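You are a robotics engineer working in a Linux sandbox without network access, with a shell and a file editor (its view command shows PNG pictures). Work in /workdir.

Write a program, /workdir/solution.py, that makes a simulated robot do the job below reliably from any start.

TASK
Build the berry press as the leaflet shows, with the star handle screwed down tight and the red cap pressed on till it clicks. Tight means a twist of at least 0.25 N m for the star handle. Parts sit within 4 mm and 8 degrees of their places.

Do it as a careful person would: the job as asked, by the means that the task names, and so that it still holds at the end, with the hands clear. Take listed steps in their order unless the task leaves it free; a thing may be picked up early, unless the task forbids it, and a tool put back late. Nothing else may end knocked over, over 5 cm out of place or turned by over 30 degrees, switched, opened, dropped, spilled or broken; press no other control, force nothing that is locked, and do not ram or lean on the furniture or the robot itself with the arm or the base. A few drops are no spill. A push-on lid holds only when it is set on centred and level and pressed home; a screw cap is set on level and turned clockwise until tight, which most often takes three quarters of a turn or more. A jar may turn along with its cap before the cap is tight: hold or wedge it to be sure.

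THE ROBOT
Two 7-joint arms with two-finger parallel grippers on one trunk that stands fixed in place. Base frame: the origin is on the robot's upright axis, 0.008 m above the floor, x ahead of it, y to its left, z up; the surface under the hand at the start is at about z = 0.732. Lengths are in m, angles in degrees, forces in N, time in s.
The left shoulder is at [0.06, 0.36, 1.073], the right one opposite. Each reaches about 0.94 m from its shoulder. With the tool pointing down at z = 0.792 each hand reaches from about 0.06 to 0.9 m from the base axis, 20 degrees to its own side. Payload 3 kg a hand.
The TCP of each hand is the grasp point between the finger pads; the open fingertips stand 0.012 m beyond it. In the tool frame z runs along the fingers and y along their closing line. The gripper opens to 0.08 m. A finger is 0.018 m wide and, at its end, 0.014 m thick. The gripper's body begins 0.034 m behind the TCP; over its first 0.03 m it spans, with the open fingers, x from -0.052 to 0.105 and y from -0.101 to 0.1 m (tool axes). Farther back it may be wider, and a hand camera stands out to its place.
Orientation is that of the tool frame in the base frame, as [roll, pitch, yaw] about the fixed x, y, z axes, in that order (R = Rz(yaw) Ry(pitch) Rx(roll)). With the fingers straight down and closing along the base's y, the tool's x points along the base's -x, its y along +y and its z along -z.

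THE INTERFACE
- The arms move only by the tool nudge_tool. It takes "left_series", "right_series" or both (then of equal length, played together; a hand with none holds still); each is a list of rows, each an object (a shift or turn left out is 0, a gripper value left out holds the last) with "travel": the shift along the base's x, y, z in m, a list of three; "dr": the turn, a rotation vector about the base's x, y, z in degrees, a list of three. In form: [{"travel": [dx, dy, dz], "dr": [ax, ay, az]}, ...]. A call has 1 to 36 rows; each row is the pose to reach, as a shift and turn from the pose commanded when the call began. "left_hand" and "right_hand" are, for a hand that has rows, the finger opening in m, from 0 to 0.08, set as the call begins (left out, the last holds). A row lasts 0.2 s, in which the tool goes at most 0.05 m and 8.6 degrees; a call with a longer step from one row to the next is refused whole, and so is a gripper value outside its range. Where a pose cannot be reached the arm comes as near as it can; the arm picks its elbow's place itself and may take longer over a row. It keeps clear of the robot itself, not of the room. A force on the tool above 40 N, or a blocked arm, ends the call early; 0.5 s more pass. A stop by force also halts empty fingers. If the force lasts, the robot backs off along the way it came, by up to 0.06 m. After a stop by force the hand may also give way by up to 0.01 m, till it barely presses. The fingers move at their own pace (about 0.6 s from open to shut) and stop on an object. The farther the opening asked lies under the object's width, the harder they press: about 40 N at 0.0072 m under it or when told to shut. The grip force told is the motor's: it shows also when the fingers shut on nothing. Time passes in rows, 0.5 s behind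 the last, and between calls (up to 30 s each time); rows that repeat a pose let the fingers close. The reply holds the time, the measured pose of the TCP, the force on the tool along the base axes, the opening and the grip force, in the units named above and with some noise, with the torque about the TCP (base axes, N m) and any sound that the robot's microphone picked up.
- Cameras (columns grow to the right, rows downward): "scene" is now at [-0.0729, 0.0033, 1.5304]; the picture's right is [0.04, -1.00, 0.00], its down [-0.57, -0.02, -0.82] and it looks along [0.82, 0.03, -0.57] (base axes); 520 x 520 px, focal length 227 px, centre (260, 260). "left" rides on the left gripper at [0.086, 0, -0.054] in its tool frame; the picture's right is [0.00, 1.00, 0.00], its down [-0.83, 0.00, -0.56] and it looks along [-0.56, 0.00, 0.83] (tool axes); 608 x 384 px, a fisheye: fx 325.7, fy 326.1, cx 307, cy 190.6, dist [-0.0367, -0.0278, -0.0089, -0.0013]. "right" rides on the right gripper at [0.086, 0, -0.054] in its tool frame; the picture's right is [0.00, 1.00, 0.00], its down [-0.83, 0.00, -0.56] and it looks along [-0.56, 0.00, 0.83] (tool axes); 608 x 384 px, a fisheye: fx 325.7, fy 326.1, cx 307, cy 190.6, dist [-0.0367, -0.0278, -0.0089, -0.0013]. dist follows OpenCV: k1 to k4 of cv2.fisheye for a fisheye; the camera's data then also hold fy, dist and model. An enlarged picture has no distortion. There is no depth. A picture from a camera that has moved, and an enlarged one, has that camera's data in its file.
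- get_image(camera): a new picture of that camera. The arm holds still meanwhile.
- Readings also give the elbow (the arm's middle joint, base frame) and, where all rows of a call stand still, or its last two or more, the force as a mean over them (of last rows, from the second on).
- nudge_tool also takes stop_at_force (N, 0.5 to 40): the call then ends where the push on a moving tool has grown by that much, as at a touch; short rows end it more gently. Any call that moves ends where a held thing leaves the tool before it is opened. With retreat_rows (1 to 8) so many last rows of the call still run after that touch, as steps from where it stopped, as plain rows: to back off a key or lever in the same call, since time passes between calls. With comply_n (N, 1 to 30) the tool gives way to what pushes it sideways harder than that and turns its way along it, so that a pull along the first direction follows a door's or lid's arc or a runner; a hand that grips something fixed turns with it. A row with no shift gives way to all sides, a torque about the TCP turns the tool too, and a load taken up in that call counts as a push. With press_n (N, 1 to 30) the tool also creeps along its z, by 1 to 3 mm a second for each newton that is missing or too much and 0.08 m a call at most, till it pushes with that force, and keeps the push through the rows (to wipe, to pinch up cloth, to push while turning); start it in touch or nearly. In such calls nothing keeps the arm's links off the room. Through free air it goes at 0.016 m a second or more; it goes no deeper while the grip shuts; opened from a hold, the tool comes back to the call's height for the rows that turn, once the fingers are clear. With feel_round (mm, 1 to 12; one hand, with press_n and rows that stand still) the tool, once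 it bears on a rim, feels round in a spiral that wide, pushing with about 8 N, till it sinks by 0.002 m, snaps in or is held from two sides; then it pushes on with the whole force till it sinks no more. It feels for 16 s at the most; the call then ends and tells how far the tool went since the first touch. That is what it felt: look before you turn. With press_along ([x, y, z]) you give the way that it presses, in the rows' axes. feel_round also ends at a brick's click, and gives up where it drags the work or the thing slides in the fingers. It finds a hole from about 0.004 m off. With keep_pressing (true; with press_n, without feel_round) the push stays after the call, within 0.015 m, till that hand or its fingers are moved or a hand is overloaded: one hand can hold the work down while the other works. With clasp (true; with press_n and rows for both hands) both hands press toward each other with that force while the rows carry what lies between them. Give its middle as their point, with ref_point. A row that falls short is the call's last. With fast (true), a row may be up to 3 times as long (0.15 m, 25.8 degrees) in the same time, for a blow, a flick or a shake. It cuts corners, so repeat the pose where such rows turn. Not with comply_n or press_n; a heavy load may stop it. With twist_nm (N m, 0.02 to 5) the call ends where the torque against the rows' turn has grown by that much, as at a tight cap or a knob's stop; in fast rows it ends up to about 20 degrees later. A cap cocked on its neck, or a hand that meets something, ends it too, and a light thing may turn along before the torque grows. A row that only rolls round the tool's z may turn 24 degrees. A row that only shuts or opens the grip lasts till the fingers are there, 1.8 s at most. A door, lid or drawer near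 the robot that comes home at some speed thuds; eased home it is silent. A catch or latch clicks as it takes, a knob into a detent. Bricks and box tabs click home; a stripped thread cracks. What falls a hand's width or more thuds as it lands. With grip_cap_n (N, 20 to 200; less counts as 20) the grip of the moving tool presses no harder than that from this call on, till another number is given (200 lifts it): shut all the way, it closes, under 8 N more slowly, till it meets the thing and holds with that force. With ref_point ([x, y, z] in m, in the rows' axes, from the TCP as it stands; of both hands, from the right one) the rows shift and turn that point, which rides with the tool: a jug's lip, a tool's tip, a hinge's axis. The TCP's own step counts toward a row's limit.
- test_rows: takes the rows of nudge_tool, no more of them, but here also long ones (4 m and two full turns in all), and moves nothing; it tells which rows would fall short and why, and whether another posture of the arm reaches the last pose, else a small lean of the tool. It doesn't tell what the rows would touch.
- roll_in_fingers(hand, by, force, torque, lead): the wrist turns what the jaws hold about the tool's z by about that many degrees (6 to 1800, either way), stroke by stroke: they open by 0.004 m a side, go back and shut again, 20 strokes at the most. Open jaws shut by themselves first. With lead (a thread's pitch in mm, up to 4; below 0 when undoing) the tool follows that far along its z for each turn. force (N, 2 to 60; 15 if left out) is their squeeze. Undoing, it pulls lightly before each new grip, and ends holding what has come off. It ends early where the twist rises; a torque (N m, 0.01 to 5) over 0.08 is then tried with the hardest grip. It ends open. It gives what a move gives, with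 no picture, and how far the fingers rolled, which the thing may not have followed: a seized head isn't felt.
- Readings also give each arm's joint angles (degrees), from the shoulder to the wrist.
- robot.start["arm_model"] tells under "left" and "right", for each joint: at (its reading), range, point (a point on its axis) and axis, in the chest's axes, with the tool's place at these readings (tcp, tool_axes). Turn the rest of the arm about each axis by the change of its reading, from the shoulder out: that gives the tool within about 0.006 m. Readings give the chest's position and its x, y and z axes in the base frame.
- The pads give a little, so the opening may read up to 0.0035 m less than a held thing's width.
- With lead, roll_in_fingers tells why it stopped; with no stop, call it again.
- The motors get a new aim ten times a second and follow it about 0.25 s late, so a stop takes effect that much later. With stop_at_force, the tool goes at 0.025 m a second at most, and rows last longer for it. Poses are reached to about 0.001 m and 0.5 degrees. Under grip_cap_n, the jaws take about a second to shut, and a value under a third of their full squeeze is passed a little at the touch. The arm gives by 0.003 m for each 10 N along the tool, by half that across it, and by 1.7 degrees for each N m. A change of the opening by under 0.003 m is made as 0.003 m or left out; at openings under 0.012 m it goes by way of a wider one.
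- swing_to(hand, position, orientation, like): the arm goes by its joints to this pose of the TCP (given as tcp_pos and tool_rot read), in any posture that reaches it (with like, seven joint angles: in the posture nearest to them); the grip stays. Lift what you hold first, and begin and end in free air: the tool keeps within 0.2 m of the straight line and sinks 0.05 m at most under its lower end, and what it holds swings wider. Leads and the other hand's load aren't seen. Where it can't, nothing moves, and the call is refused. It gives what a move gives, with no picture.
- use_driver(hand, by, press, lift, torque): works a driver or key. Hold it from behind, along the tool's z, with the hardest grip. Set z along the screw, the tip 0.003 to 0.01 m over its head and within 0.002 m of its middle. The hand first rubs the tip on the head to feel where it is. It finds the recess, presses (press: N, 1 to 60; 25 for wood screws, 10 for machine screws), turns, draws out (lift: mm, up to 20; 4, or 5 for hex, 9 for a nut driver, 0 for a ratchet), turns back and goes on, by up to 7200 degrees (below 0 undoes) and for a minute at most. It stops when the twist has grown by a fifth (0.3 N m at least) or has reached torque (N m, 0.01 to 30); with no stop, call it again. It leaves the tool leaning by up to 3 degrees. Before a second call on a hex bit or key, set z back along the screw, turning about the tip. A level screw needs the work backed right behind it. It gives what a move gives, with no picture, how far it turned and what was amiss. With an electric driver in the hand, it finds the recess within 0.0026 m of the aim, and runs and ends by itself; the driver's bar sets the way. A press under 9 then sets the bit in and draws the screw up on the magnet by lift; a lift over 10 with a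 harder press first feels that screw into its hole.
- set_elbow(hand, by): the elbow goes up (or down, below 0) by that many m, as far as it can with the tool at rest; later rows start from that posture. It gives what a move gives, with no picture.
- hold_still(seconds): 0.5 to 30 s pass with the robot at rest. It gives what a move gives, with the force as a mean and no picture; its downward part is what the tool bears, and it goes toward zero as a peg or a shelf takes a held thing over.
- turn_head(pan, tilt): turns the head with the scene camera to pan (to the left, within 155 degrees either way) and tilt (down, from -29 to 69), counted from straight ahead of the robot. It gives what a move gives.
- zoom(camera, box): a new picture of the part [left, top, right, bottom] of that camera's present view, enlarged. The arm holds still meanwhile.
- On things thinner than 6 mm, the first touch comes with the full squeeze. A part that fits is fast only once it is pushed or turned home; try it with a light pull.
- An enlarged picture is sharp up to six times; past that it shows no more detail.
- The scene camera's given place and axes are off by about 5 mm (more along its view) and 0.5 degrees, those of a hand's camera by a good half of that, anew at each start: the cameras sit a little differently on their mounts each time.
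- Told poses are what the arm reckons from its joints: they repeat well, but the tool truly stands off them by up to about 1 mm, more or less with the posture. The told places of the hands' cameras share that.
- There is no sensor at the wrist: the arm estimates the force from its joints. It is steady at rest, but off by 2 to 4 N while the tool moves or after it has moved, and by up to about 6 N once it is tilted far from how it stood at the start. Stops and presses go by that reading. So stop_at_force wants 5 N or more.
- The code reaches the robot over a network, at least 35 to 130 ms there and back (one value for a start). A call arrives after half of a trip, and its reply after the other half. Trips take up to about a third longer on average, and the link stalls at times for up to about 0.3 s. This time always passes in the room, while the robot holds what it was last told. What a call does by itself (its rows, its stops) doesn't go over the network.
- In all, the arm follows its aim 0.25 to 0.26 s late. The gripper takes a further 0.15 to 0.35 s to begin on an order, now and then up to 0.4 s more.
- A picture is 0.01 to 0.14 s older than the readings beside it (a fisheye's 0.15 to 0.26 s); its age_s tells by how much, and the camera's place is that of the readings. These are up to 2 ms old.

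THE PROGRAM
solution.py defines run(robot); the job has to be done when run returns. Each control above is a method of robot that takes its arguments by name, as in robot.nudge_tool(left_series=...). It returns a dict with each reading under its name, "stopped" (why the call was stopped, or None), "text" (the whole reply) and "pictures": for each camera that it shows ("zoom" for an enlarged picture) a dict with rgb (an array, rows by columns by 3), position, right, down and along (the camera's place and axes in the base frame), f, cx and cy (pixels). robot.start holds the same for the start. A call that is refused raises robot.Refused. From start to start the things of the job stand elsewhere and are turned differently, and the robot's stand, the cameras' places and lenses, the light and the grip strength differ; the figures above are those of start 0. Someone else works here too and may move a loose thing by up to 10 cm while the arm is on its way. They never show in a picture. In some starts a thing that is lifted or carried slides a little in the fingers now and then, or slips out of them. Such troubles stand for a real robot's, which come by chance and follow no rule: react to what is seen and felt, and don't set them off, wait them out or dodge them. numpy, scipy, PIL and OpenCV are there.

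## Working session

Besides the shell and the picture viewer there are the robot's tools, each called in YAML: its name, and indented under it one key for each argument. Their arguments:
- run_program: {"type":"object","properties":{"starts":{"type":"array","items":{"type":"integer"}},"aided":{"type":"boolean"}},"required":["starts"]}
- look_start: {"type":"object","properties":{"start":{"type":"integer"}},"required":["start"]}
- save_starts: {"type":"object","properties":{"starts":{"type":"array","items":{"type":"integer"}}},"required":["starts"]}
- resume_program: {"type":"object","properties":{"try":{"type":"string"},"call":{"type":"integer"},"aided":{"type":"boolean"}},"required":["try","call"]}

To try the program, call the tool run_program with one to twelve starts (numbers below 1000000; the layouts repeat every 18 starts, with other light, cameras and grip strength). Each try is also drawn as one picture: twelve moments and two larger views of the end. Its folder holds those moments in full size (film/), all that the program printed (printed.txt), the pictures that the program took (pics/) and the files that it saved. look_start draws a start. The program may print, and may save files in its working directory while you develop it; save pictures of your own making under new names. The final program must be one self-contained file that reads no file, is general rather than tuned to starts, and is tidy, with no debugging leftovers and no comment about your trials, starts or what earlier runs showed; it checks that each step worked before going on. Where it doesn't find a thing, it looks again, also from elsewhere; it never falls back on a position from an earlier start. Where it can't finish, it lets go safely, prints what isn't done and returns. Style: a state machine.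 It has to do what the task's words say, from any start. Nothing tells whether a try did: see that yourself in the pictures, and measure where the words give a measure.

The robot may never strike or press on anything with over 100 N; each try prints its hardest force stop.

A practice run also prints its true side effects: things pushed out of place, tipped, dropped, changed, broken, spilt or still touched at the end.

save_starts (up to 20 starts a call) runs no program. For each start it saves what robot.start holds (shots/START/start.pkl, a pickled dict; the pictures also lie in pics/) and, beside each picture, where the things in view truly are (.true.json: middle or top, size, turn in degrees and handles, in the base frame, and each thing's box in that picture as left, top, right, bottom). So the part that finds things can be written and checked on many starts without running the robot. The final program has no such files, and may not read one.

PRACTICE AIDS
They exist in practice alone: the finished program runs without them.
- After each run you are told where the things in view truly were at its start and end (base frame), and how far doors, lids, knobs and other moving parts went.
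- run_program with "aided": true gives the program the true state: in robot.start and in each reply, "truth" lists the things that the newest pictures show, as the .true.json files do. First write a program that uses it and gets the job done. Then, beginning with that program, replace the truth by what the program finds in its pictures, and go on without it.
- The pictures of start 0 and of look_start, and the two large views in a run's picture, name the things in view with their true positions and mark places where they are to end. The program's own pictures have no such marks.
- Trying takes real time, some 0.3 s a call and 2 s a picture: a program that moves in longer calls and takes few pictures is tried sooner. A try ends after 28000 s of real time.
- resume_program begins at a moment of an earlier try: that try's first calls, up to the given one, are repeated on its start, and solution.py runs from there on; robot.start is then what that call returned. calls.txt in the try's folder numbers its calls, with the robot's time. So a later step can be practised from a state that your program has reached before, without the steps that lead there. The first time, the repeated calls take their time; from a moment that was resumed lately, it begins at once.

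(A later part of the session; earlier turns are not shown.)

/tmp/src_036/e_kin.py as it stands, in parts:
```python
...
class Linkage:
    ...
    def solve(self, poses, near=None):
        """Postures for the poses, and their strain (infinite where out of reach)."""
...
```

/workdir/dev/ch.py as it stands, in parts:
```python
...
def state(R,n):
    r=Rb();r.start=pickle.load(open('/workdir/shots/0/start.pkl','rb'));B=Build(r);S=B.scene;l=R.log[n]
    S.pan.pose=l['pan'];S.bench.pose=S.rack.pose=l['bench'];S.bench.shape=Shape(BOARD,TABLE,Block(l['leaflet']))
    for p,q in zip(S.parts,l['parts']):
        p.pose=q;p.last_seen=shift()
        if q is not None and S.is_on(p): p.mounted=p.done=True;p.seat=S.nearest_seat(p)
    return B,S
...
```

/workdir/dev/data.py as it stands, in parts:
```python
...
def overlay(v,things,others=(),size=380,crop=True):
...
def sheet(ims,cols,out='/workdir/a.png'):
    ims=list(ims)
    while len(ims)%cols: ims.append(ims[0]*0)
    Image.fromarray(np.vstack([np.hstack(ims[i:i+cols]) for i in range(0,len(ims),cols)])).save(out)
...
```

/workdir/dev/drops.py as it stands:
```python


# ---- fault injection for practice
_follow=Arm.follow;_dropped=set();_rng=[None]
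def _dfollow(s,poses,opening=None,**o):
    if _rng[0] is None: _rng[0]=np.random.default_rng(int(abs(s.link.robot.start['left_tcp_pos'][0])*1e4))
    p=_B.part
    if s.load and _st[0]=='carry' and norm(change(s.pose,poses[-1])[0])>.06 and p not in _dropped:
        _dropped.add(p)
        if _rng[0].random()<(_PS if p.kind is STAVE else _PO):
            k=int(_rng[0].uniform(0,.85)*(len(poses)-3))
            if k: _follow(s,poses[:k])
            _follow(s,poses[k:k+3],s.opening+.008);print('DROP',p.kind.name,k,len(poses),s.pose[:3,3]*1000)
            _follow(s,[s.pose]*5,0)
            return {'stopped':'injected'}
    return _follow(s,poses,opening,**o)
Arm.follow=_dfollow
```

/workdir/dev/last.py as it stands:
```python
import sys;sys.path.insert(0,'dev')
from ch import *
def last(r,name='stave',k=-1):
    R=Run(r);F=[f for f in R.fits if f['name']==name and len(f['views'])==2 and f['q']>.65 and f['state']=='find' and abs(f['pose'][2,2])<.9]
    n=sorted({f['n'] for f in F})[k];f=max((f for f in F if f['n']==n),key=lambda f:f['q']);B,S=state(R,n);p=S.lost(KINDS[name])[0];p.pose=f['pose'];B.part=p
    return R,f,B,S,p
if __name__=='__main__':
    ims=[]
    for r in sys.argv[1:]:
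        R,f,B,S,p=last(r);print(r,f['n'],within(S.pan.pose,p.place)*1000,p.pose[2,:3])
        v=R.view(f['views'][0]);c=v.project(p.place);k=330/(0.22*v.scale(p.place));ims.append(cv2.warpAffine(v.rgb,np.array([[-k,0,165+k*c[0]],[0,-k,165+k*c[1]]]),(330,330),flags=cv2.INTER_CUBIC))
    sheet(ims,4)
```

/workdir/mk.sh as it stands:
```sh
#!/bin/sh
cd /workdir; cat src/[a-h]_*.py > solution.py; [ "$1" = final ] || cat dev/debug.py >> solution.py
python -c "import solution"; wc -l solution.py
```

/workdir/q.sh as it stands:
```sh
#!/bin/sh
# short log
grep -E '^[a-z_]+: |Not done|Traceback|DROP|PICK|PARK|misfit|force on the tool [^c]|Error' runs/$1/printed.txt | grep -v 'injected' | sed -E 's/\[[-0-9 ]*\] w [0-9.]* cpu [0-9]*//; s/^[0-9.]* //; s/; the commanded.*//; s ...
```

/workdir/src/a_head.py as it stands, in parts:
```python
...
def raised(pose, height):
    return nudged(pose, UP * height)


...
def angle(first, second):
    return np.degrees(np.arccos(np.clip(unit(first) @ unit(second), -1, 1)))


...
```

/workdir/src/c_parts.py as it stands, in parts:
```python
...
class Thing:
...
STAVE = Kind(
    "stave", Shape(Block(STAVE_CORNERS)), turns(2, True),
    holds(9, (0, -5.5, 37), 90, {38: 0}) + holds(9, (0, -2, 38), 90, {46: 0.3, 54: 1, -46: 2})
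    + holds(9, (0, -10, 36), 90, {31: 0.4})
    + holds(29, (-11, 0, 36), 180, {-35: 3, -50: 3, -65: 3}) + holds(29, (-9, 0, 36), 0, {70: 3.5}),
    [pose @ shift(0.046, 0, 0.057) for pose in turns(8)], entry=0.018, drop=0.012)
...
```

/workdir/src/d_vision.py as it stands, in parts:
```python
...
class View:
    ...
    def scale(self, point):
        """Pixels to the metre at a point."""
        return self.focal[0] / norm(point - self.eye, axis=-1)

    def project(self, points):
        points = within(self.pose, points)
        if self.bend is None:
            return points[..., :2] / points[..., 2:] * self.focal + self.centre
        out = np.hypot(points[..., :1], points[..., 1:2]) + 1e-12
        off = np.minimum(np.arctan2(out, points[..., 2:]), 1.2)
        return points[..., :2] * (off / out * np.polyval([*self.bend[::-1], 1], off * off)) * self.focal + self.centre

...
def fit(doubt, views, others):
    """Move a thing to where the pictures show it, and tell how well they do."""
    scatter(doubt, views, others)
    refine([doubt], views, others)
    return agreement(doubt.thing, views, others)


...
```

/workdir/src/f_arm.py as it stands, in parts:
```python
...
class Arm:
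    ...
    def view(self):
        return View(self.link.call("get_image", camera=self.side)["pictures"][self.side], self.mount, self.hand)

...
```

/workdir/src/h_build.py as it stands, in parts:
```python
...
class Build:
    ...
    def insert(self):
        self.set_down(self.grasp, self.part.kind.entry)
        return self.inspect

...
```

```bash
cd /workdir && ./mk.sh; cat dev/drops.py >> solution.py; echo '_PS,_PO=.25,.15' >> solution.py
```

```text
1779 solution.py
```

run_program:
  starts: [29,22,46,226,210,205]
  aided: true

```text
start 29: the program ran to its end; ended at 1805 s after 854 calls; force stops 0; side effects: none; picture: runs/043_start29/film.png
truly, at the start (base frame, m): berry press pan middle [0.835, 0.017, 0.835], turned -174.0 degrees; oak stave middle [0.851, 0.165, 0.795], turned -88.0 degrees; oak stave middle [0.849, 0.217, 0.795], turned -88.0 degrees; oak stave middle [0.846, 0.269, 0.795], turned -88.0 degrees; oak stave middle [0.844, 0.321, 0.795], turned -88.0 degrees; oak stave middle [0.751, 0.161, 0.795], turned -88.0 degrees; oak stave middle [0.749, 0.213, 0.795], turned -88.0 degrees; oak stave middle [0.747, 0.265, 0.795], turned -88.0 degrees; oak stave middle [0.744, 0.317, 0.795], turned -88.0 degrees; basket hoop middle [0.899, -0.165, 0.759], turned 94.0 degrees; pressing plate middle [0.91, -0.373, 0.77], turned 24.0 degrees; spacer block middle [0.722, -0.141, 0.772], turned 99.0 degrees; thrust washer middle [0.675, -0.072, 0.752], turned 124.0 degrees; star handle middle [0.684, -0.385, 0.753], turned 87.0 degrees
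truly, at the end (base frame, m): berry press pan middle [0.731, 0.045, 0.835], turned -176.0 degrees; oak stave middle [0.735, -0.013, 0.807], turned -86.0 degrees; oak stave middle [0.766, 0.003, 0.807], turned -40.0 degrees; oak stave middle [0.685, 0.03, 0.807], turned -176.0 degrees; oak stave middle [0.697, 0.063, 0.807], turned 139.0 degrees; oak stave middle [0.777, 0.036, 0.807], turned -176.0 degrees; oak stave middle [0.728, 0.077, 0.807], turned -85.0 degrees; oak stave middle [0.702, -0.003, 0.807], turned -131.0 degrees; oak stave middle [0.762, 0.067, 0.807], turned 49.0 degrees; basket hoop middle [0.732, 0.032, 0.826], turned 97.0 degrees; pressing plate middle [0.732, 0.033, 0.801], turned 26.0 degrees; spacer block middle [0.732, 0.033, 0.844], turned 91.0 degrees; thrust washer middle [0.732, 0.033, 0.871], turned 105.0 degrees; star handle middle [0.732, 0.033, 0.888], turned 168.0 degrees; spindle cap middle [0.732, 0.033, 0.918], turned 99.0 degrees

start 22: the program ran to its end; ended at 499 s after 215 calls; force stops 0; side effects: bp stave4 is still touched; picture: runs/043_start22/film.png
truly, at the start (base frame, m): berry press pan middle [0.785, -0.056, 0.826], turned -93.0 degrees; oak stave middle [0.85, 0.086, 0.786], turned -93.0 degrees; oak stave middle [0.853, 0.138, 0.786], turned -93.0 degrees; oak stave middle [0.856, 0.189, 0.786], turned -93.0 degrees; oak stave middle [0.859, 0.241, 0.786], turned -93.0 degrees; oak stave middle [0.751, 0.091, 0.786], turned -93.0 degrees; oak stave middle [0.754, 0.143, 0.786], turned -93.0 degrees; oak stave middle [0.757, 0.195, 0.786], turned -93.0 degrees; oak stave middle [0.76, 0.247, 0.786], turned -93.0 degrees; basket hoop middle [0.837, -0.239, 0.75], turned -93.0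 degrees; pressing plate middle [0.813, -0.463, 0.759], turned -163.0 degrees; spacer block middle [0.685, -0.216, 0.763], turned 57.0 degrees; thrust washer middle [0.667, -0.392, 0.746], turned 107.0 degrees; star handle middle [0.734, -0.355, 0.753], turned -172.0 degrees
truly, at the end (base frame, m): berry press pan middle [0.714, -0.026, 0.826], turned -109.0 degrees; oak stave middle [0.849, 0.087, 0.786], turned -93.0 degrees; oak stave middle [0.852, 0.138, 0.786], turned -93.0 degrees; oak stave middle [0.855, 0.19, 0.786], turned -93.0 degrees; oak stave middle [0.858, 0.242, 0.786], turned -93.0 degrees; oak stave middle [0.426, 0.499, 1.031], turned 90.0 degrees; oak stave middle [0.752, 0.144, 0.786], turned -93.0 degrees; oak stave middle [0.755, 0.196, 0.786], turned -93.0 degrees; oak stave middle [0.758, 0.248, 0.786], turned -93.0 degrees; basket hoop middle [0.835, -0.238, 0.75], turned -93.0 degrees; pressing plate middle [0.812, -0.463, 0.759], turned -162.0 degrees; spacer block middle [0.683, -0.215, 0.763], turned 57.0 degrees; thrust washer middle [0.666, -0.391, 0.746], turned 107.0 degrees; star handle middle [0.732, -0.355, 0.753], turned -172.0 degrees; spindle cap middle [0.803, 0.257, 0.751], turned -3.0 degrees

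start 46: the program ran to its end; ended at 605 s after 190 calls; force stops 3, the hardest at 48 N; side effects: none; picture: runs/043_start46/film.png
truly, at the start (base frame, m): berry press pan middle [0.636, 0.134, 0.84], turned 3.0 degrees; oak stave middle [0.725, 0.268, 0.8], turned -92.0 degrees; oak stave middle [0.727, 0.32, 0.8], turned -92.0 degrees; oak stave middle [0.729, 0.372, 0.8], turned -92.0 degrees; oak stave middle [0.731, 0.424, 0.8], turned -92.0 degrees; oak stave middle [0.625, 0.272, 0.8], turned -92.0 degrees; oak stave middle [0.627, 0.324, 0.8], turned -92.0 degrees; oak stave middle [0.629, 0.376, 0.8], turned -92.0 degrees; oak stave middle [0.631, 0.428, 0.8], turned -92.0 degrees; basket hoop middle [0.719, -0.057, 0.764], turned -92.0 degrees; pressing plate middle [0.702, -0.233, 0.776], turned 52.0 degrees; spacer block middle [0.563, -0.059, 0.777], turned -15.0 degrees; thrust washer middle [0.544, -0.198, 0.76], turned -4.0 degrees; star handle middle [0.533, -0.273, 0.758], turned -157.0 degrees; spindle cap middle [0.526, 0.356, 0.755], turned 87.0 degrees; press parts board middle [0.67, 0.125, 0.757], turned -92.0 degrees
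truly, at the end (base frame, m): berry press pan middle [0.636, 0.134, 0.84], turned 3.0 degrees; oak stave middle [0.725, 0.268, 0.8], turned -92.0 degrees; oak stave middle [0.727, 0.32, 0.8], turned -92.0 degrees; oak stave middle [0.729, 0.372, 0.8], turned -92.0 degrees; oak stave middle [0.731, 0.424, 0.8], turned -92.0 degrees; oak stave middle [0.625, 0.272, 0.8], turned -92.0 degrees; oak stave middle [0.638, 0.1, 0.812], turned -87.0 degrees; oak stave middle [0.627, 0.325, 0.8], turned -92.0 degrees; oak stave middle [0.631, 0.428, 0.8], turned -92.0 degrees; basket hoop middle [0.719, -0.057, 0.764], turned -92.0 degrees; pressing plate middle [0.702, -0.233, 0.776], turned 52.0 degrees; spacer block middle [0.563, -0.059, 0.777], turned -15.0 degrees; thrust washer middle [0.544, -0.198, 0.76], turned -4.0 degrees; star handle middle [0.533, -0.273, 0.758], turned -157.0 degrees; spindle cap middle [0.526, 0.356, 0.755], turned 87.0 degrees

start 226: the program ran to its end; ended at 5800 s after 2335 calls; force stops 0; side effects: none; picture: runs/043_start226/film.png
truly, at the start (base frame, m): berry press pan middle [0.733, 0.03, 0.829], turned 3.0 degrees; oak stave middle [0.821, 0.165, 0.789], turned -92.0 degrees; oak stave middle [0.823, 0.217, 0.789], turned -92.0 degrees; oak stave middle [0.825, 0.269, 0.789], turned -92.0 degrees; oak stave middle [0.827, 0.321, 0.789], turned -92.0 degrees; oak stave middle [0.721, 0.168, 0.789], turned -92.0 degrees; oak stave middle [0.723, 0.22, 0.789], turned -92.0 degrees; oak stave middle [0.725, 0.272, 0.789], turned -92.0 degrees; oak stave middle [0.727, 0.324, 0.789], turned -92.0 degrees; basket hoop middle [0.815, -0.16, 0.753], turned -92.0 degrees; pressing plate middle [0.799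, -0.337, 0.765], turned 52.0 degrees; spacer block middle [0.66, -0.163, 0.766], turned -15.0 degrees; thrust washer middle [0.641, -0.302, 0.749], turned -4.0 degrees; star handle middle [0.629, -0.377, 0.747], turned -157.0 degrees; spindle cap middle [0.623, 0.253, 0.743], turned 87.0 degrees; press parts board middle [0.766, 0.022, 0.746], turned -92.0 degrees
truly, at the end (base frame, m): berry press pan middle [0.696, 0.025, 0.829], turned -5.0 degrees; oak stave middle [0.693, -0.01, 0.801], turned -95.0 degrees; oak stave middle [0.727, 0.001, 0.801], turned -50.0 degrees; oak stave middle [0.662, 0.007, 0.801], turned -140.0 degrees; oak stave middle [0.651, 0.04, 0.801], turned 175.0 degrees; oak stave middle [0.743, 0.033, 0.801], turned 175.0 degrees; oak stave middle [0.667, 0.071, 0.801], turned 130.0 degrees; oak stave middle [0.701, 0.082, 0.801], turned -95.0 degrees; oak stave middle [0.853, 0.088, 0.758], turned -128.0 degrees; basket hoop middle [0.813, -0.163, 0.753], turned -92.0 degrees; pressing plate middle [0.797, -0.34, 0.765], turned 52.0 degrees; spacer block middle [0.657, -0.166, 0.766], turned -15.0 degrees; thrust washer middle [0.639, -0.306, 0.749], turned -3.0 degrees; star handle middle [0.629, -0.38, 0.747], turned -156.0 degrees; spindle cap middle [0.572, 0.27, 0.743], turned -144.0 degrees

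start 210: the program ran to its end; ended at 865 s after 470 calls; force stops 0; side effects: none; picture: runs/043_start210/film.png
truly, at the start (base frame, m): berry press pan middle [0.646, 0.051, 0.829], turned -92.0 degrees; oak stave middle [0.708, 0.195, 0.789], turned -92.0 degrees; oak stave middle [0.71, 0.246, 0.789], turned -92.0 degrees; oak stave middle [0.711, 0.298, 0.789], turned -92.0 degrees; oak stave middle [0.713, 0.35, 0.789], turned -92.0 degrees; oak stave middle [0.608, 0.198, 0.789], turned -92.0 degrees; oak stave middle [0.61, 0.25, 0.789], turned -92.0 degrees; oak stave middle [0.611, 0.302, 0.789], turned -92.0 degrees; oak stave middle [0.613, 0.354, 0.789], turned -92.0 degrees; basket hoop middle [0.703, -0.13, 0.753], turned -92.0 degrees; pressing plate middle [0.672, -0.356, 0.762], turned 67.0 degrees; spacer block middle [0.51, -0.068, 0.763], turned 97.0 degrees; thrust washer middle [0.775, -0.285, 0.747], turned 178.0 degrees; star handle middle [0.546, -0.261, 0.756], turned 133.0 degrees; spindle cap middle [0.662, 0.255, 0.754], turned -72.0 degrees; berry press leaflet middle [0.915, -0.242, 0.868], turned -90.0 degrees
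truly, at the end (base frame, m): berry press pan middle [0.646, 0.051, 0.829], turned -92.0 degrees; oak stave middle [0.705, 0.05, 0.801], turned 178.0 degrees; oak stave middle [0.672, 0.213, 0.758], turned -10.0 degrees; oak stave middle [0.711, 0.298, 0.789], turned -92.0 degrees; oak stave middle [0.713, 0.35, 0.789], turned -92.0 degrees; oak stave middle [0.612, 0.053, 0.801], turned 178.0 degrees; oak stave middle [0.69, 0.017, 0.801], turned 133.0 degrees; oak stave middle [0.625, 0.02, 0.801], turned -137.0 degrees; oak stave middle [0.657, 0.005, 0.801], turned 89.0 degrees; basket hoop middle [0.703, -0.13, 0.753], turned -92.0 degrees; pressing plate middle [0.672, -0.356, 0.762], turned 67.0 degrees; spacer block middle [0.51, -0.068, 0.763], turned 97.0 degrees; thrust washer middle [0.775, -0.285, 0.747], turned 178.0 degrees; star handle middle [0.546, -0.261, 0.756], turned 133.0 degrees; spindle cap middle [0.662, 0.255, 0.754], turned -72.0 degrees

start 205: the program ran to its end; ended at 755 s after 446 calls; force stops 0; side effects: bp stave3 is still touched; picture: runs/043_start205/film.png
truly, at the start (base frame, m): berry press pan middle [0.774, 0.068, 0.838], turned -96.0 degrees; oak stave middle [0.845, 0.207, 0.798], turned -96.0 degrees; oak stave middle [0.851, 0.258, 0.798], turned -96.0 degrees; oak stave middle [0.856, 0.31, 0.798], turned -96.0 degrees; oak stave middle [0.861, 0.362, 0.798], turned -96.0 degrees; oak stave middle [0.746, 0.217, 0.798], turned -96.0 degrees; oak stave middle [0.751, 0.269, 0.798], turned -96.0 degrees; oak stave middle [0.757, 0.32, 0.798], turned -96.0 degrees; oak stave middle [0.762, 0.372, 0.798], turned -96.0 degrees; basket hoop middle [0.822, -0.151, 0.762], turned -40.0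 degrees; pressing plate middle [0.81, -0.3, 0.774], turned -138.0 degrees; spacer block middle [0.689, -0.115, 0.775], turned -61.0 degrees; thrust washer middle [0.633, -0.18, 0.758], turned 103.0 degrees; star handle middle [0.642, -0.293, 0.765], turned 106.0 degrees; spindle cap middle [0.693, 0.45, 0.763], turned -2.0 degrees
truly, at the end (base frame, m): berry press pan middle [0.734, 0.086, 0.838], turned -103.0 degrees; oak stave middle [0.734, 0.039, 0.81], turned -103.0 degrees; oak stave middle [0.706, 0.059, 0.81], turned -148.0 degrees; oak stave middle [0.79, 0.072, 0.81], turned 167.0 degrees; oak stave middle [0.439, 0.5, 1.036], turned 90.0 degrees; oak stave middle [0.701, 0.093, 0.81], turned 167.0 degrees; oak stave middle [0.722, 0.122, 0.81], turned 122.0 degrees; oak stave middle [0.784, 0.107, 0.81], turned -149.0 degrees; oak stave middle [0.769, 0.044, 0.81], turned -58.0 degrees; basket hoop middle [0.821, -0.15, 0.762], turned -40.0 degrees; pressing plate middle [0.808, -0.299, 0.774], turned -138.0 degrees; spacer block middle [0.688, -0.114, 0.775], turned -61.0 degrees; thrust washer middle [0.632, -0.179, 0.758], turned 103.0 degrees; star handle middle [0.64, -0.292, 0.765], turned 106.0 degrees; spindle cap middle [0.691, 0.45, 0.763], turned -2.0 degrees
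```

```bash
cd /workdir; for r in 29 22 46 226 210 205; do echo "== $r"; ./q.sh 043_start$r 130 | grep -v -E 'PICK|^OK|PARK' | uniq -c | sed 's/^ *1 //;s/^ *//' | head -16; done
```

```text
== 29
arrange: the pan is still out of reach
DROP stave 28 48 [ 728.2  107.7 1019.7]
park: the stave needs another grip
DROP stave 20 52 [743.  207.  970.9]
2 park: the left hand did not arrive: the held thing left the tool
park: the stave needs another grip
park: the stave caught on its way down
park: the stave needs another grip
== 22
3 insert: the stave caught on its way down
park: the stave caught on its way down
2 insert: the stave caught on its way down
park: the stave needs another grip
2 insert: the stave caught on its way down
park: the stave caught on its way down
Not done: stave, stave, stave, stave, stave, stave, stave, stave, hoop, pressing plate, spacer, washer, star handle, red cap
== 46
DROP stave 9 16 [648.8  99.4 950.7]
579.2 # 173 nudge_tool ['stops so far: 1, the hardest at 47 N', 'the force on the tool passed its limit at 47 N (the readings a
carry: the left hand did not arrive: the force on the tool passed its limit at 47 N (the readings are from after the stop)
582.9 # 177 nudge_tool ['stops so far: 2, the hardest at 47 N', 'the force on the tool passed its limit at 44 N (the readings a
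carry: the left hand did not arrive: the force on the tool passed its limit at 44 N (the readings are from after the stop)
586.5 # 181 nudge_tool ['stops so far: 3, the hardest at 48 N', 'the force on the tool passed its limit at 48 N (the readings a
carry: the left hand did not arrive: the force on the tool passed its limit at 48 N (the readings are from after the stop)
Not done: stave, stave, stave, stave, stave, stave, stave, stave, hoop, pressing plate, spacer, washer, star handle, red cap
== 226
carry: the left hand did not arrive: the held thing left the tool
inspect: the stave is not where it should be
carry: the left hand did not arrive: the held thing left the tool
6 pick: the hand met something on its way to the stave
park: the stave needs another grip
DROP stave 36 52 [751.5 124.9 964.7]
drag: the stave had to be slid into the open
2 find: the stave is not to be seen
2 approach: the stave is not where it should be
drag: the stave had to be slid into the open
3 find: the stave is not to be seen
Not done: stave, hoop, pressing plate, spacer, washer, star handle, red cap
== 210
DROP stave 18 40 [664.8 165.  965.8]
9 approach: no grip on the stave could be settled on
Not done: stave, stave, stave, hoop, pressing plate, spacer, washer, star handle, red cap
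== 205
DROP stave 6 15 [765.2 163.6 975. ]
park: the stave needs another grip
carry: swing_to was refused: it found no way there; nothing moved
park: swing_to was refused: it found no way there; nothing moved
2 carry: swing_to was refused: it found no way there; nothing moved
park: swing_to was refused: it found no way there; nothing moved
2 carry: swing_to was refused: it found no way there; nothing moved
park: swing_to was refused: it found no way there; nothing moved
Not done: stave, hoop, pressing plate, spacer, washer, star handle, red cap
```

```bash
cd /workdir && grep 'fit pan' runs/043_start22/printed.txt | head -5 | cut -c1-130; grep 'fit pan' runs/043_start29/printed.txt | head -5 | cut -c1-130; grep -A3 -m1 'ARRANGE' runs/043_start29/printed.txt | cut -c1-220;  echo; grep -B12 -A3 '# 173 nudge' runs/043_start46/printed.txt | cut -c1-250; echo; grep -B7 -m2 'no grip on' runs/043_start210/printed.txt | cut -c1-150; echo;  grep -B14 -m1 'swing_to was refused' runs/043_start205/printed.txt | cut -c1-200
```

```text
      #70 fit pan v1 q0.96 moved [-0.1  0.1  0.1] [ 0.  -0.   0.1] tilt 0/0 err [-0.2  0.2 -0.6]
      #82 fit pan v2 q0.66 moved [ 6.3 -1.7  0. ] [ 0.   0.  -1.2] tilt 0/0 err [-1.6 -3.5 -0.6]
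      #96 fit pan v1 q0.74 moved [0.4 1.2 0.1] [-0. -0. -0.] tilt 0/0 err [-1.2 -2.4 -0.4]
      #105 fit pan v1 q0.75 moved [-0.  -0.1 -0. ] [-0.  0.  0.] tilt 0/0 err [-1.2 -2.5 -0.4]
      #114 fit pan v1 q0.73 moved [ 0.1 -0.1  0.1] [-0. -0. -0.] tilt 0/0 err [-1.2 -2.6 -0.4]
      #56 fit pan v1 q0.93 moved [-0.4  0.6  0. ] [-0.  -0.  -0.2] tilt 0/0 err [-0.4  0.7 -0.5]
      #68 fit pan v2 q0.90 moved [26.8 -4.   0. ] [ 0.   0.  -0.6] tilt 0/0 err [ 0.  -0.  -0.5]
      #127 fit pan v1 q0.95 moved [-0.1  0.3  0.1] [ 0.  -0.  -0.1] tilt 0/0 err [-0.1 -0.  -1.2]
      #139 fit pan v2 q0.85 moved [4.8 1.4 0. ] [ 0.   0.  -1.4] tilt 0/0 err [ 0.7 -0.2 -1.1]
      #153 fit pan v1 q0.95 moved [-0.3  0.6  0.2] [-0.  -0.  -0.2] tilt 0/0 err [ 0.5  0.4 -1. ]
65.7 # 52 ARRANGE  l [  0 -30 -20 147 -11  62 -12] w 0.0799 cpu 21 
      #56 fit pan v1 q0.93 moved [-0.4  0.6  0. ] [-0.  -0.  -0.2] tilt 0/0 err [-0.4  0.7 -0.5]
    103.7 # 60 nudge_tool ['stopped in row 25 (left hand): the held thing left the tool'] [0.7658, 0.02, 0.8405] [2.0, 0.7, 0.0] 0.0
      #68 fit pan v2 q0.90 moved [26.8 -4.   0. ] [ 0.   0.  -0.6] tilt 0/0 err [ 0.  -0.  -0.5]

carry: the left hand did not arrive: injected
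108.4 # 70 RECOVER stave l [-2 48 34 70 -9 95 33] w 0.0 cpu 25 
111.8 # 72 FIND stave l [ -3  46  36  66  -9 101  34] w 0.0061 cpu 25 
      #92 fit stave v2 q0.65 moved [-0.   1.1 -2.2] [0.1 0.6 0.2] tilt 15/0 err [ 1.7 20.4 13.9]
528.1 # 160 APPROACH stave l [ 14  34 -11  99 -65  55 -58] w 0.0802 cpu 358 
      #163 fit stave v1 q0.90 moved [-2.2 -0.6 -0.2] [-0.2 -0.1 -0. ] tilt 0/0 err [-0.7  0.6 -0.8]
      #166 fit stave v2 q0.88 moved [-0.1 -0.8  1. ] [-0.3  0.2  0.4] tilt 0/0 err [-0.8 -0.2  0.2]
565.8 # 166 PICK stave l [ 4 37 -6 91  1 83 -5] w 0.0372 cpu 359 cost 0.23 lift 0 hold 4
574.9 # 170 CARRY stave l [ 3 38 -5 91  2 82 -4] w 0.0091 cpu 359 
      #171 fit stave v1 q0.92 moved [0.3 0.1 0.3] [-0.1 -0.2 -0. ] tilt 0/0 err [-0.3 -0.3  0.3]
      #171 fit stave v1 q0.92 moved [ 0.5  0.3 -0.2] [-0.3 -0.6 -0. ] tilt 1/0 err [-0.2 -0.2  0.7]
      #171 fit stave v1 q0.92 moved [ 0.5  0.3 -0.2] [-0.3 -0.6 -0.1] tilt 1/0 err [-0.3 -0.1  0.8]
    579.2 # 173 nudge_tool ['stops so far: 1, the hardest at 47 N', 'stopped in row 16 (left hand): the force on the tool passed its limit at 47 N (the readings are from after the stop)'] [0.6533, 0.0983, 0.9329] [0.1, 0.8, 6.4] 0.0091
carry: the left hand did not arrive: stopped in row 16 (left hand): the force on the tool passed its limit at 47 N (the readings are from after the stop); the commanded pose is now the measured one
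579.2 # 173 RECOVER stave l [18 45  3 69 10 94 22] w 0.0091 cpu 360 
    580.6 # 174 nudge_tool ['stops so far: 1, the hardest at 47 N'] [0.6532, 0.0986, 0.9817] [2.7, -0.1, 1.4] 0.0091

      #211 fit stave v2 q0.66 moved [ 0.1  0.6 -1. ] [ -2.5 -12.9   2.4] tilt 103/104 err [1.  0.5 0.1]
339.0 # 211 APPROACH stave l [  7  22  36 119 -79  70 -48] w 0.08 cpu 102 
      #214 fit stave v1 q0.82 moved [-0.3  0.1  1.5] [ 0.  -0.1 -0.4] tilt 76/104 err [0.6 0.6 1.6]
      #217 fit stave v2 q0.81 moved [-0.2 -0.4 -0.7] [0.7 0.1 0.1] tilt 76/104 err [0.4 0.2 0.9]
      #220 fit stave v3 q0.82 moved [0.2 0.  0.1] [-0.  -0.   0.1] tilt 76/104 err [0.5 0.3 1. ]
      #223 fit stave v4 q0.81 moved [-0. -0. -0.] [-0.  -0.1  0. ] tilt 76/104 err [0.5 0.2 0.9]
      #226 fit stave v5 q0.81 moved [-0. -0.  0.] [ 0.2 -0.   0. ] tilt 76/104 err [0.5 0.2 0.9]
approach: no grip on the stave could be settled on
--
404.2 # 228 FIND stave l [  -9   46   35   87  -42   70 -145] w 0.064 cpu 115 
412.1 # 240 APPROACH stave l [-46 -31  23 147  13  63 -32] w 0.064 cpu 121 
      #244 fit stave v1 q0.86 moved [0.2 0.5 0.8] [-0.1 -0.  -0.2] tilt 76/104 err [0.7 0.7 1.7]
      #247 fit stave v2 q0.86 moved [-0.3 -0.6 -1. ] [-0.1  0.3  0.2] tilt 76/104 err [0.3 0.1 0.7]
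      #250 fit stave v3 q0.86 moved [ 0.  -0.1 -0.1] [ 0.2 -0.1  0. ] tilt 76/104 err [0.4 0.1 0.7]
      #253 fit stave v4 q0.86 moved [0.1 0.  0.2] [-0.1  0.   0. ] tilt 76/104 err [0.4 0.1 0.8]
      #256 fit stave v5 q0.86 moved [-0.1 -0.  -0. ] [ 0.1 -0.1  0. ] tilt 76/104 err [0.4 0.1 0.8]
approach: no grip on the stave could be settled on

      #351 fit stave v1 q0.90 moved [-0.8 -0.4 -0.5] [-0.1  1.1  1.1] tilt 1/0 err [-0.3  1.   0.1]
      #354 fit stave v2 q0.68 moved [-0.  -0.4  0.2] [-0.8  0.2  0.3] tilt 0/0 err [-0.4  0.5  0.4]
706.4 # 354 PICK stave l [  30   44  -38   94 -109  -22  -57] w 0.037 cpu 221 cost 1.11 lift 0 hold 0
715.5 # 358 CARRY stave l [  26   44  -33   96 -105  -20  -62] w 0.009 cpu 221 
      #359 fit stave v1 q0.84 moved [ 0.6 -0.3  0.8] [-0.   0.1 -0.1] tilt 0/0 err [0.5 0.8 1. ]
      #359 fit stave v1 q0.85 moved [ 0.7 -0.2  1. ] [ 0.   0.5 -0.2] tilt 0/0 err [0.8 0.8 0.9]
      #359 fit stave v1 q0.84 moved [ 2.  -0.4  1.4] [ 0.1  2.  -0.1] tilt 2/0 err [2.  0.8 1.4]
    715.5 # 360 test_rows ['left hand would fall short: row 7 (row 7: joint 5, 6 at its end (1 is at the shoulder); short by 0.005 m and 0.0 degrees; another posture of the arm r'] None None None
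    715.5 # 361 test_rows ['left hand would fall short: row 7 (row 7: joint 5, 6 at its end (1 is at the shoulder); short by 0.009 m and 1.0 degrees; another posture of the arm r'] None None None
    715.5 # 362 test_rows ['left hand would fall short: row 10 (row 10: joint 6 at its end (1 is at the shoulder); short by 0.006 m and 3.0 degrees; another posture of the arm re'] None None None
    715.5 # 363 test_rows ['left hand would fall short: row 11 (row 11: joint 5, 6 at its end (1 is at the shoulder); short by 0.023 m and 5.0 degrees; another posture of the arm'] None None None
    715.5 # 364 test_rows ['left hand would fall short: row 11, 12 (row 11: joint 5, 6 at its end (1 is at the shoulder); short by 0.008 m and 4.0 degrees; another posture of the'] None None None
    715.5 # 365 test_rows ['left hand would fall short: row 10, 11, 12 (row 10: joint 5, 6 at its end (1 is at the shoulder); short by 0.009 m and 2.0 degrees; another posture of'] None None None
    719.2 # 366 nudge_tool ['left hand out of reach, approached as far as the arm can: row 7 (row 7: joint 5, 6 at its end (1 is at the shoulder); short by 0.028 m and 1.0 degrees'] [0.7416, 0.2704, 1
carry: swing_to was refused: it found no way there; nothing moved
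```

```bash
cd /workdir && export OMP_NUM_THREADS=1; grep -B3 'pick: the hand met' runs/043_start226/printed.txt | sed -E 's/\[.stopped in (row [0-9]*)[^]]*\]/\1/' | cut -c1-150 | grep -v -E '^--|^pick'; cat > /tmp/t.py <<'E'
import sys;sys.path.insert(0,'dev')
from last import *
R=Run('043_start210')
for n in 217,220,223,226,247,250,253: T=R.log[n]['tool'];print(n,R.log[n]['cam'],T[:3,3]*1000,T[:3,2],T[:3,1],R.log[n]['opening'])
R=Run('043_start205');T=R.log[354]['tool'];B,S=state(R,354);a=B.arms[0];print(T[:3,3],T[:3,2],T[:3,0]);j,s=a.linkage.solve([T,raised(T,-.05),raised(T,.1)]);print(np.degrees(j).round(),s)
for sd in a.linkage.SEEDS: j,s=a.linkage.solve([T],sd);print(np.degrees(j).round(),s)
ims=[]
R=Run('043_start226');import re;txt=open(R.d+'/printed.txt').read()
ns=[int(x) for x in re.findall(r'# (\d+) PICK[^\n]*\n[^\n]*\npick: the hand met',txt)]
for n in ns[0],ns[3]:
    f,V,O=R.fit(n,'stave');ims.append(overlay(V[-1],[Thing(STAVE.shape,f['pose'])],O,330))
l=R.log[max(R.log)]
t=np.array([.853,.088,.758]);c=[n for n,l in R.log.items() if l['cam']!='scene' and n>max(R.log)-110]
for n in sorted(c,key=lambda n:angle(t-np.array(R.log[n]['pic']['position']),np.array(R.log[n]['pic']['along'])))[:2]:
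    v=R.view(n);cc=v.project(t);k=330/(0.22*v.scale(t));ims.append(cv2.warpAffine(v.rgb,np.array([[-k,0,165+k*cc[0]],[0,-k,165+k*cc[1]]]),(330,330),flags=cv2.INTER_CUBIC));print(n,[(x['centre'],x['tilt']) for x in R.log[n]['truth'] if norm(t-x['centre'])<.01])
sheet(ims,4)
E
python /tmp/t.py 2>&1 | cut -c1-200
```

```text
      #312 fit stave v2 q0.88 moved [ 0.   0.3 -0.2] [ 0.1 -0.6 -0.1] tilt 90/90 err [-0.3 -0.1  0.8]
616.6 # 312 PICK stave l [  6  37  17 109 -32  75 -14] w 0.057 cpu 256 cost 0.16 lift 0 hold 6
    622.9 # 314 nudge_tool row 8 [0.547, 0.2413, 0.7671] [1.7, 2.0, 2.4] 0.043
      #333 fit stave v2 q0.81 moved [ 0.  -0.5  0.5] [0.  0.2 0.1] tilt 90/90 err [-0.4  0.   1.1]
652.1 # 333 PICK stave l [  4  29  14 121 -28  54 -18] w 0.057 cpu 272 cost 0.15 lift 0 hold 7
    658.7 # 335 nudge_tool row 9 [0.5475, 0.2408, 0.7656] [0.4, 0.7, 1.4] 0.043
      #354 fit stave v2 q0.84 moved [ 0.2 -0.2 -0.1] [0. 0. 0.] tilt 90/90 err [-0.2 -0.2  1. ]
688.4 # 354 PICK stave l [  6  36  16 110 -32  74 -13] w 0.057 cpu 288 cost 0.15 lift 0 hold 6
    694.6 # 356 nudge_tool row 8 [0.5474, 0.2402, 0.7665] [0.7, 1.0, 2.8] 0.043
      #375 fit stave v2 q0.79 moved [ 0.1 -0.3  0.2] [-0.2 -0.1 -0.1] tilt 90/90 err [-0.3 -0.1  1. ]
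723.2 # 375 PICK stave l [  5  29  13 121 -28  54 -17] w 0.057 cpu 304 cost 0.16 lift 0 hold 7
    729.8 # 377 nudge_tool row 9 [0.5472, 0.2402, 0.7641] [-0.4, 1.7, 1.7] 0.043
      #396 fit stave v2 q0.88 moved [ 0.   0.2 -0.1] [-0.1 -0.1 -0. ] tilt 90/90 err [-0.1 -0.4  0.7]
758.3 # 396 PICK stave l [  7  36  16 110 -32  73 -13] w 0.057 cpu 320 cost 0.15 lift 0 hold 6
    764.6 # 398 nudge_tool row 9 [0.547, 0.2403, 0.7647] [0.4, 0.4, 1.9] 0.043
      #417 fit stave v2 q0.84 moved [-0.1 -0.3  0.4] [0.  0.3 0.1] tilt 90/90 err [-0.4 -0.1  0.7]
793.1 # 417 PICK stave l [  5  29  14 121 -29  54 -17] w 0.057 cpu 335 cost 0.15 lift 0 hold 7
    799.5 # 419 nudge_tool row 9 [0.5466, 0.2403, 0.7635] [0.8, 2.4, 3.2] 0.043
217 left [715.7 206.5 826.9] [-0.43  0.07 -0.9 ] [-0.17 -0.99  0.  ] 0.0569
220 left [719.4 219.7 827. ] [-0.48 -0.13 -0.87] [ 0.23  0.94 -0.26] 0.0569
223 left [716.3 205.  827. ] [-0.44  0.08 -0.9 ] [-0.17 -0.99 -0.01] 0.0569
226 left [711.8 190.8 826.5] [-0.06  0.28 -0.96] [-0.1  -0.96 -0.27] 0.0569
247 left [716.4 205.6 827.3] [-0.43  0.08 -0.9 ] [-0.17 -0.99 -0.01] 0.0569
250 left [711.9 190.4 827.9] [-0.07  0.28 -0.96] [-0.1  -0.96 -0.28] 0.0569
253 left [715.6 204.4 824.7] [-0.43  0.08 -0.9 ] [-0.17 -0.99 -0.01] 0.0569
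[0.74 0.27 0.89] [ 0.61 -0.04 -0.79] [ 0.79 -0.08  0.61]
[[  15.   33.   -8.  119.   -0.   -9. -175.]
 [  14.   40.   -5.  117.    6.  -14. -180.]
 [   8.   20.   -2.  120.  -19.    2. -161.]] [0.69 0.96 0.33]
[[  15.   33.   -8.  119.    0.   -9. -175.]] [0.7]
[[ 15.  33.  -6. 119.  11.  -9. 175.]] [inf]
2261 [([0.853, 0.088, 0.758], 90)]
2257 [([0.853, 0.088, 0.758], 90)]
```

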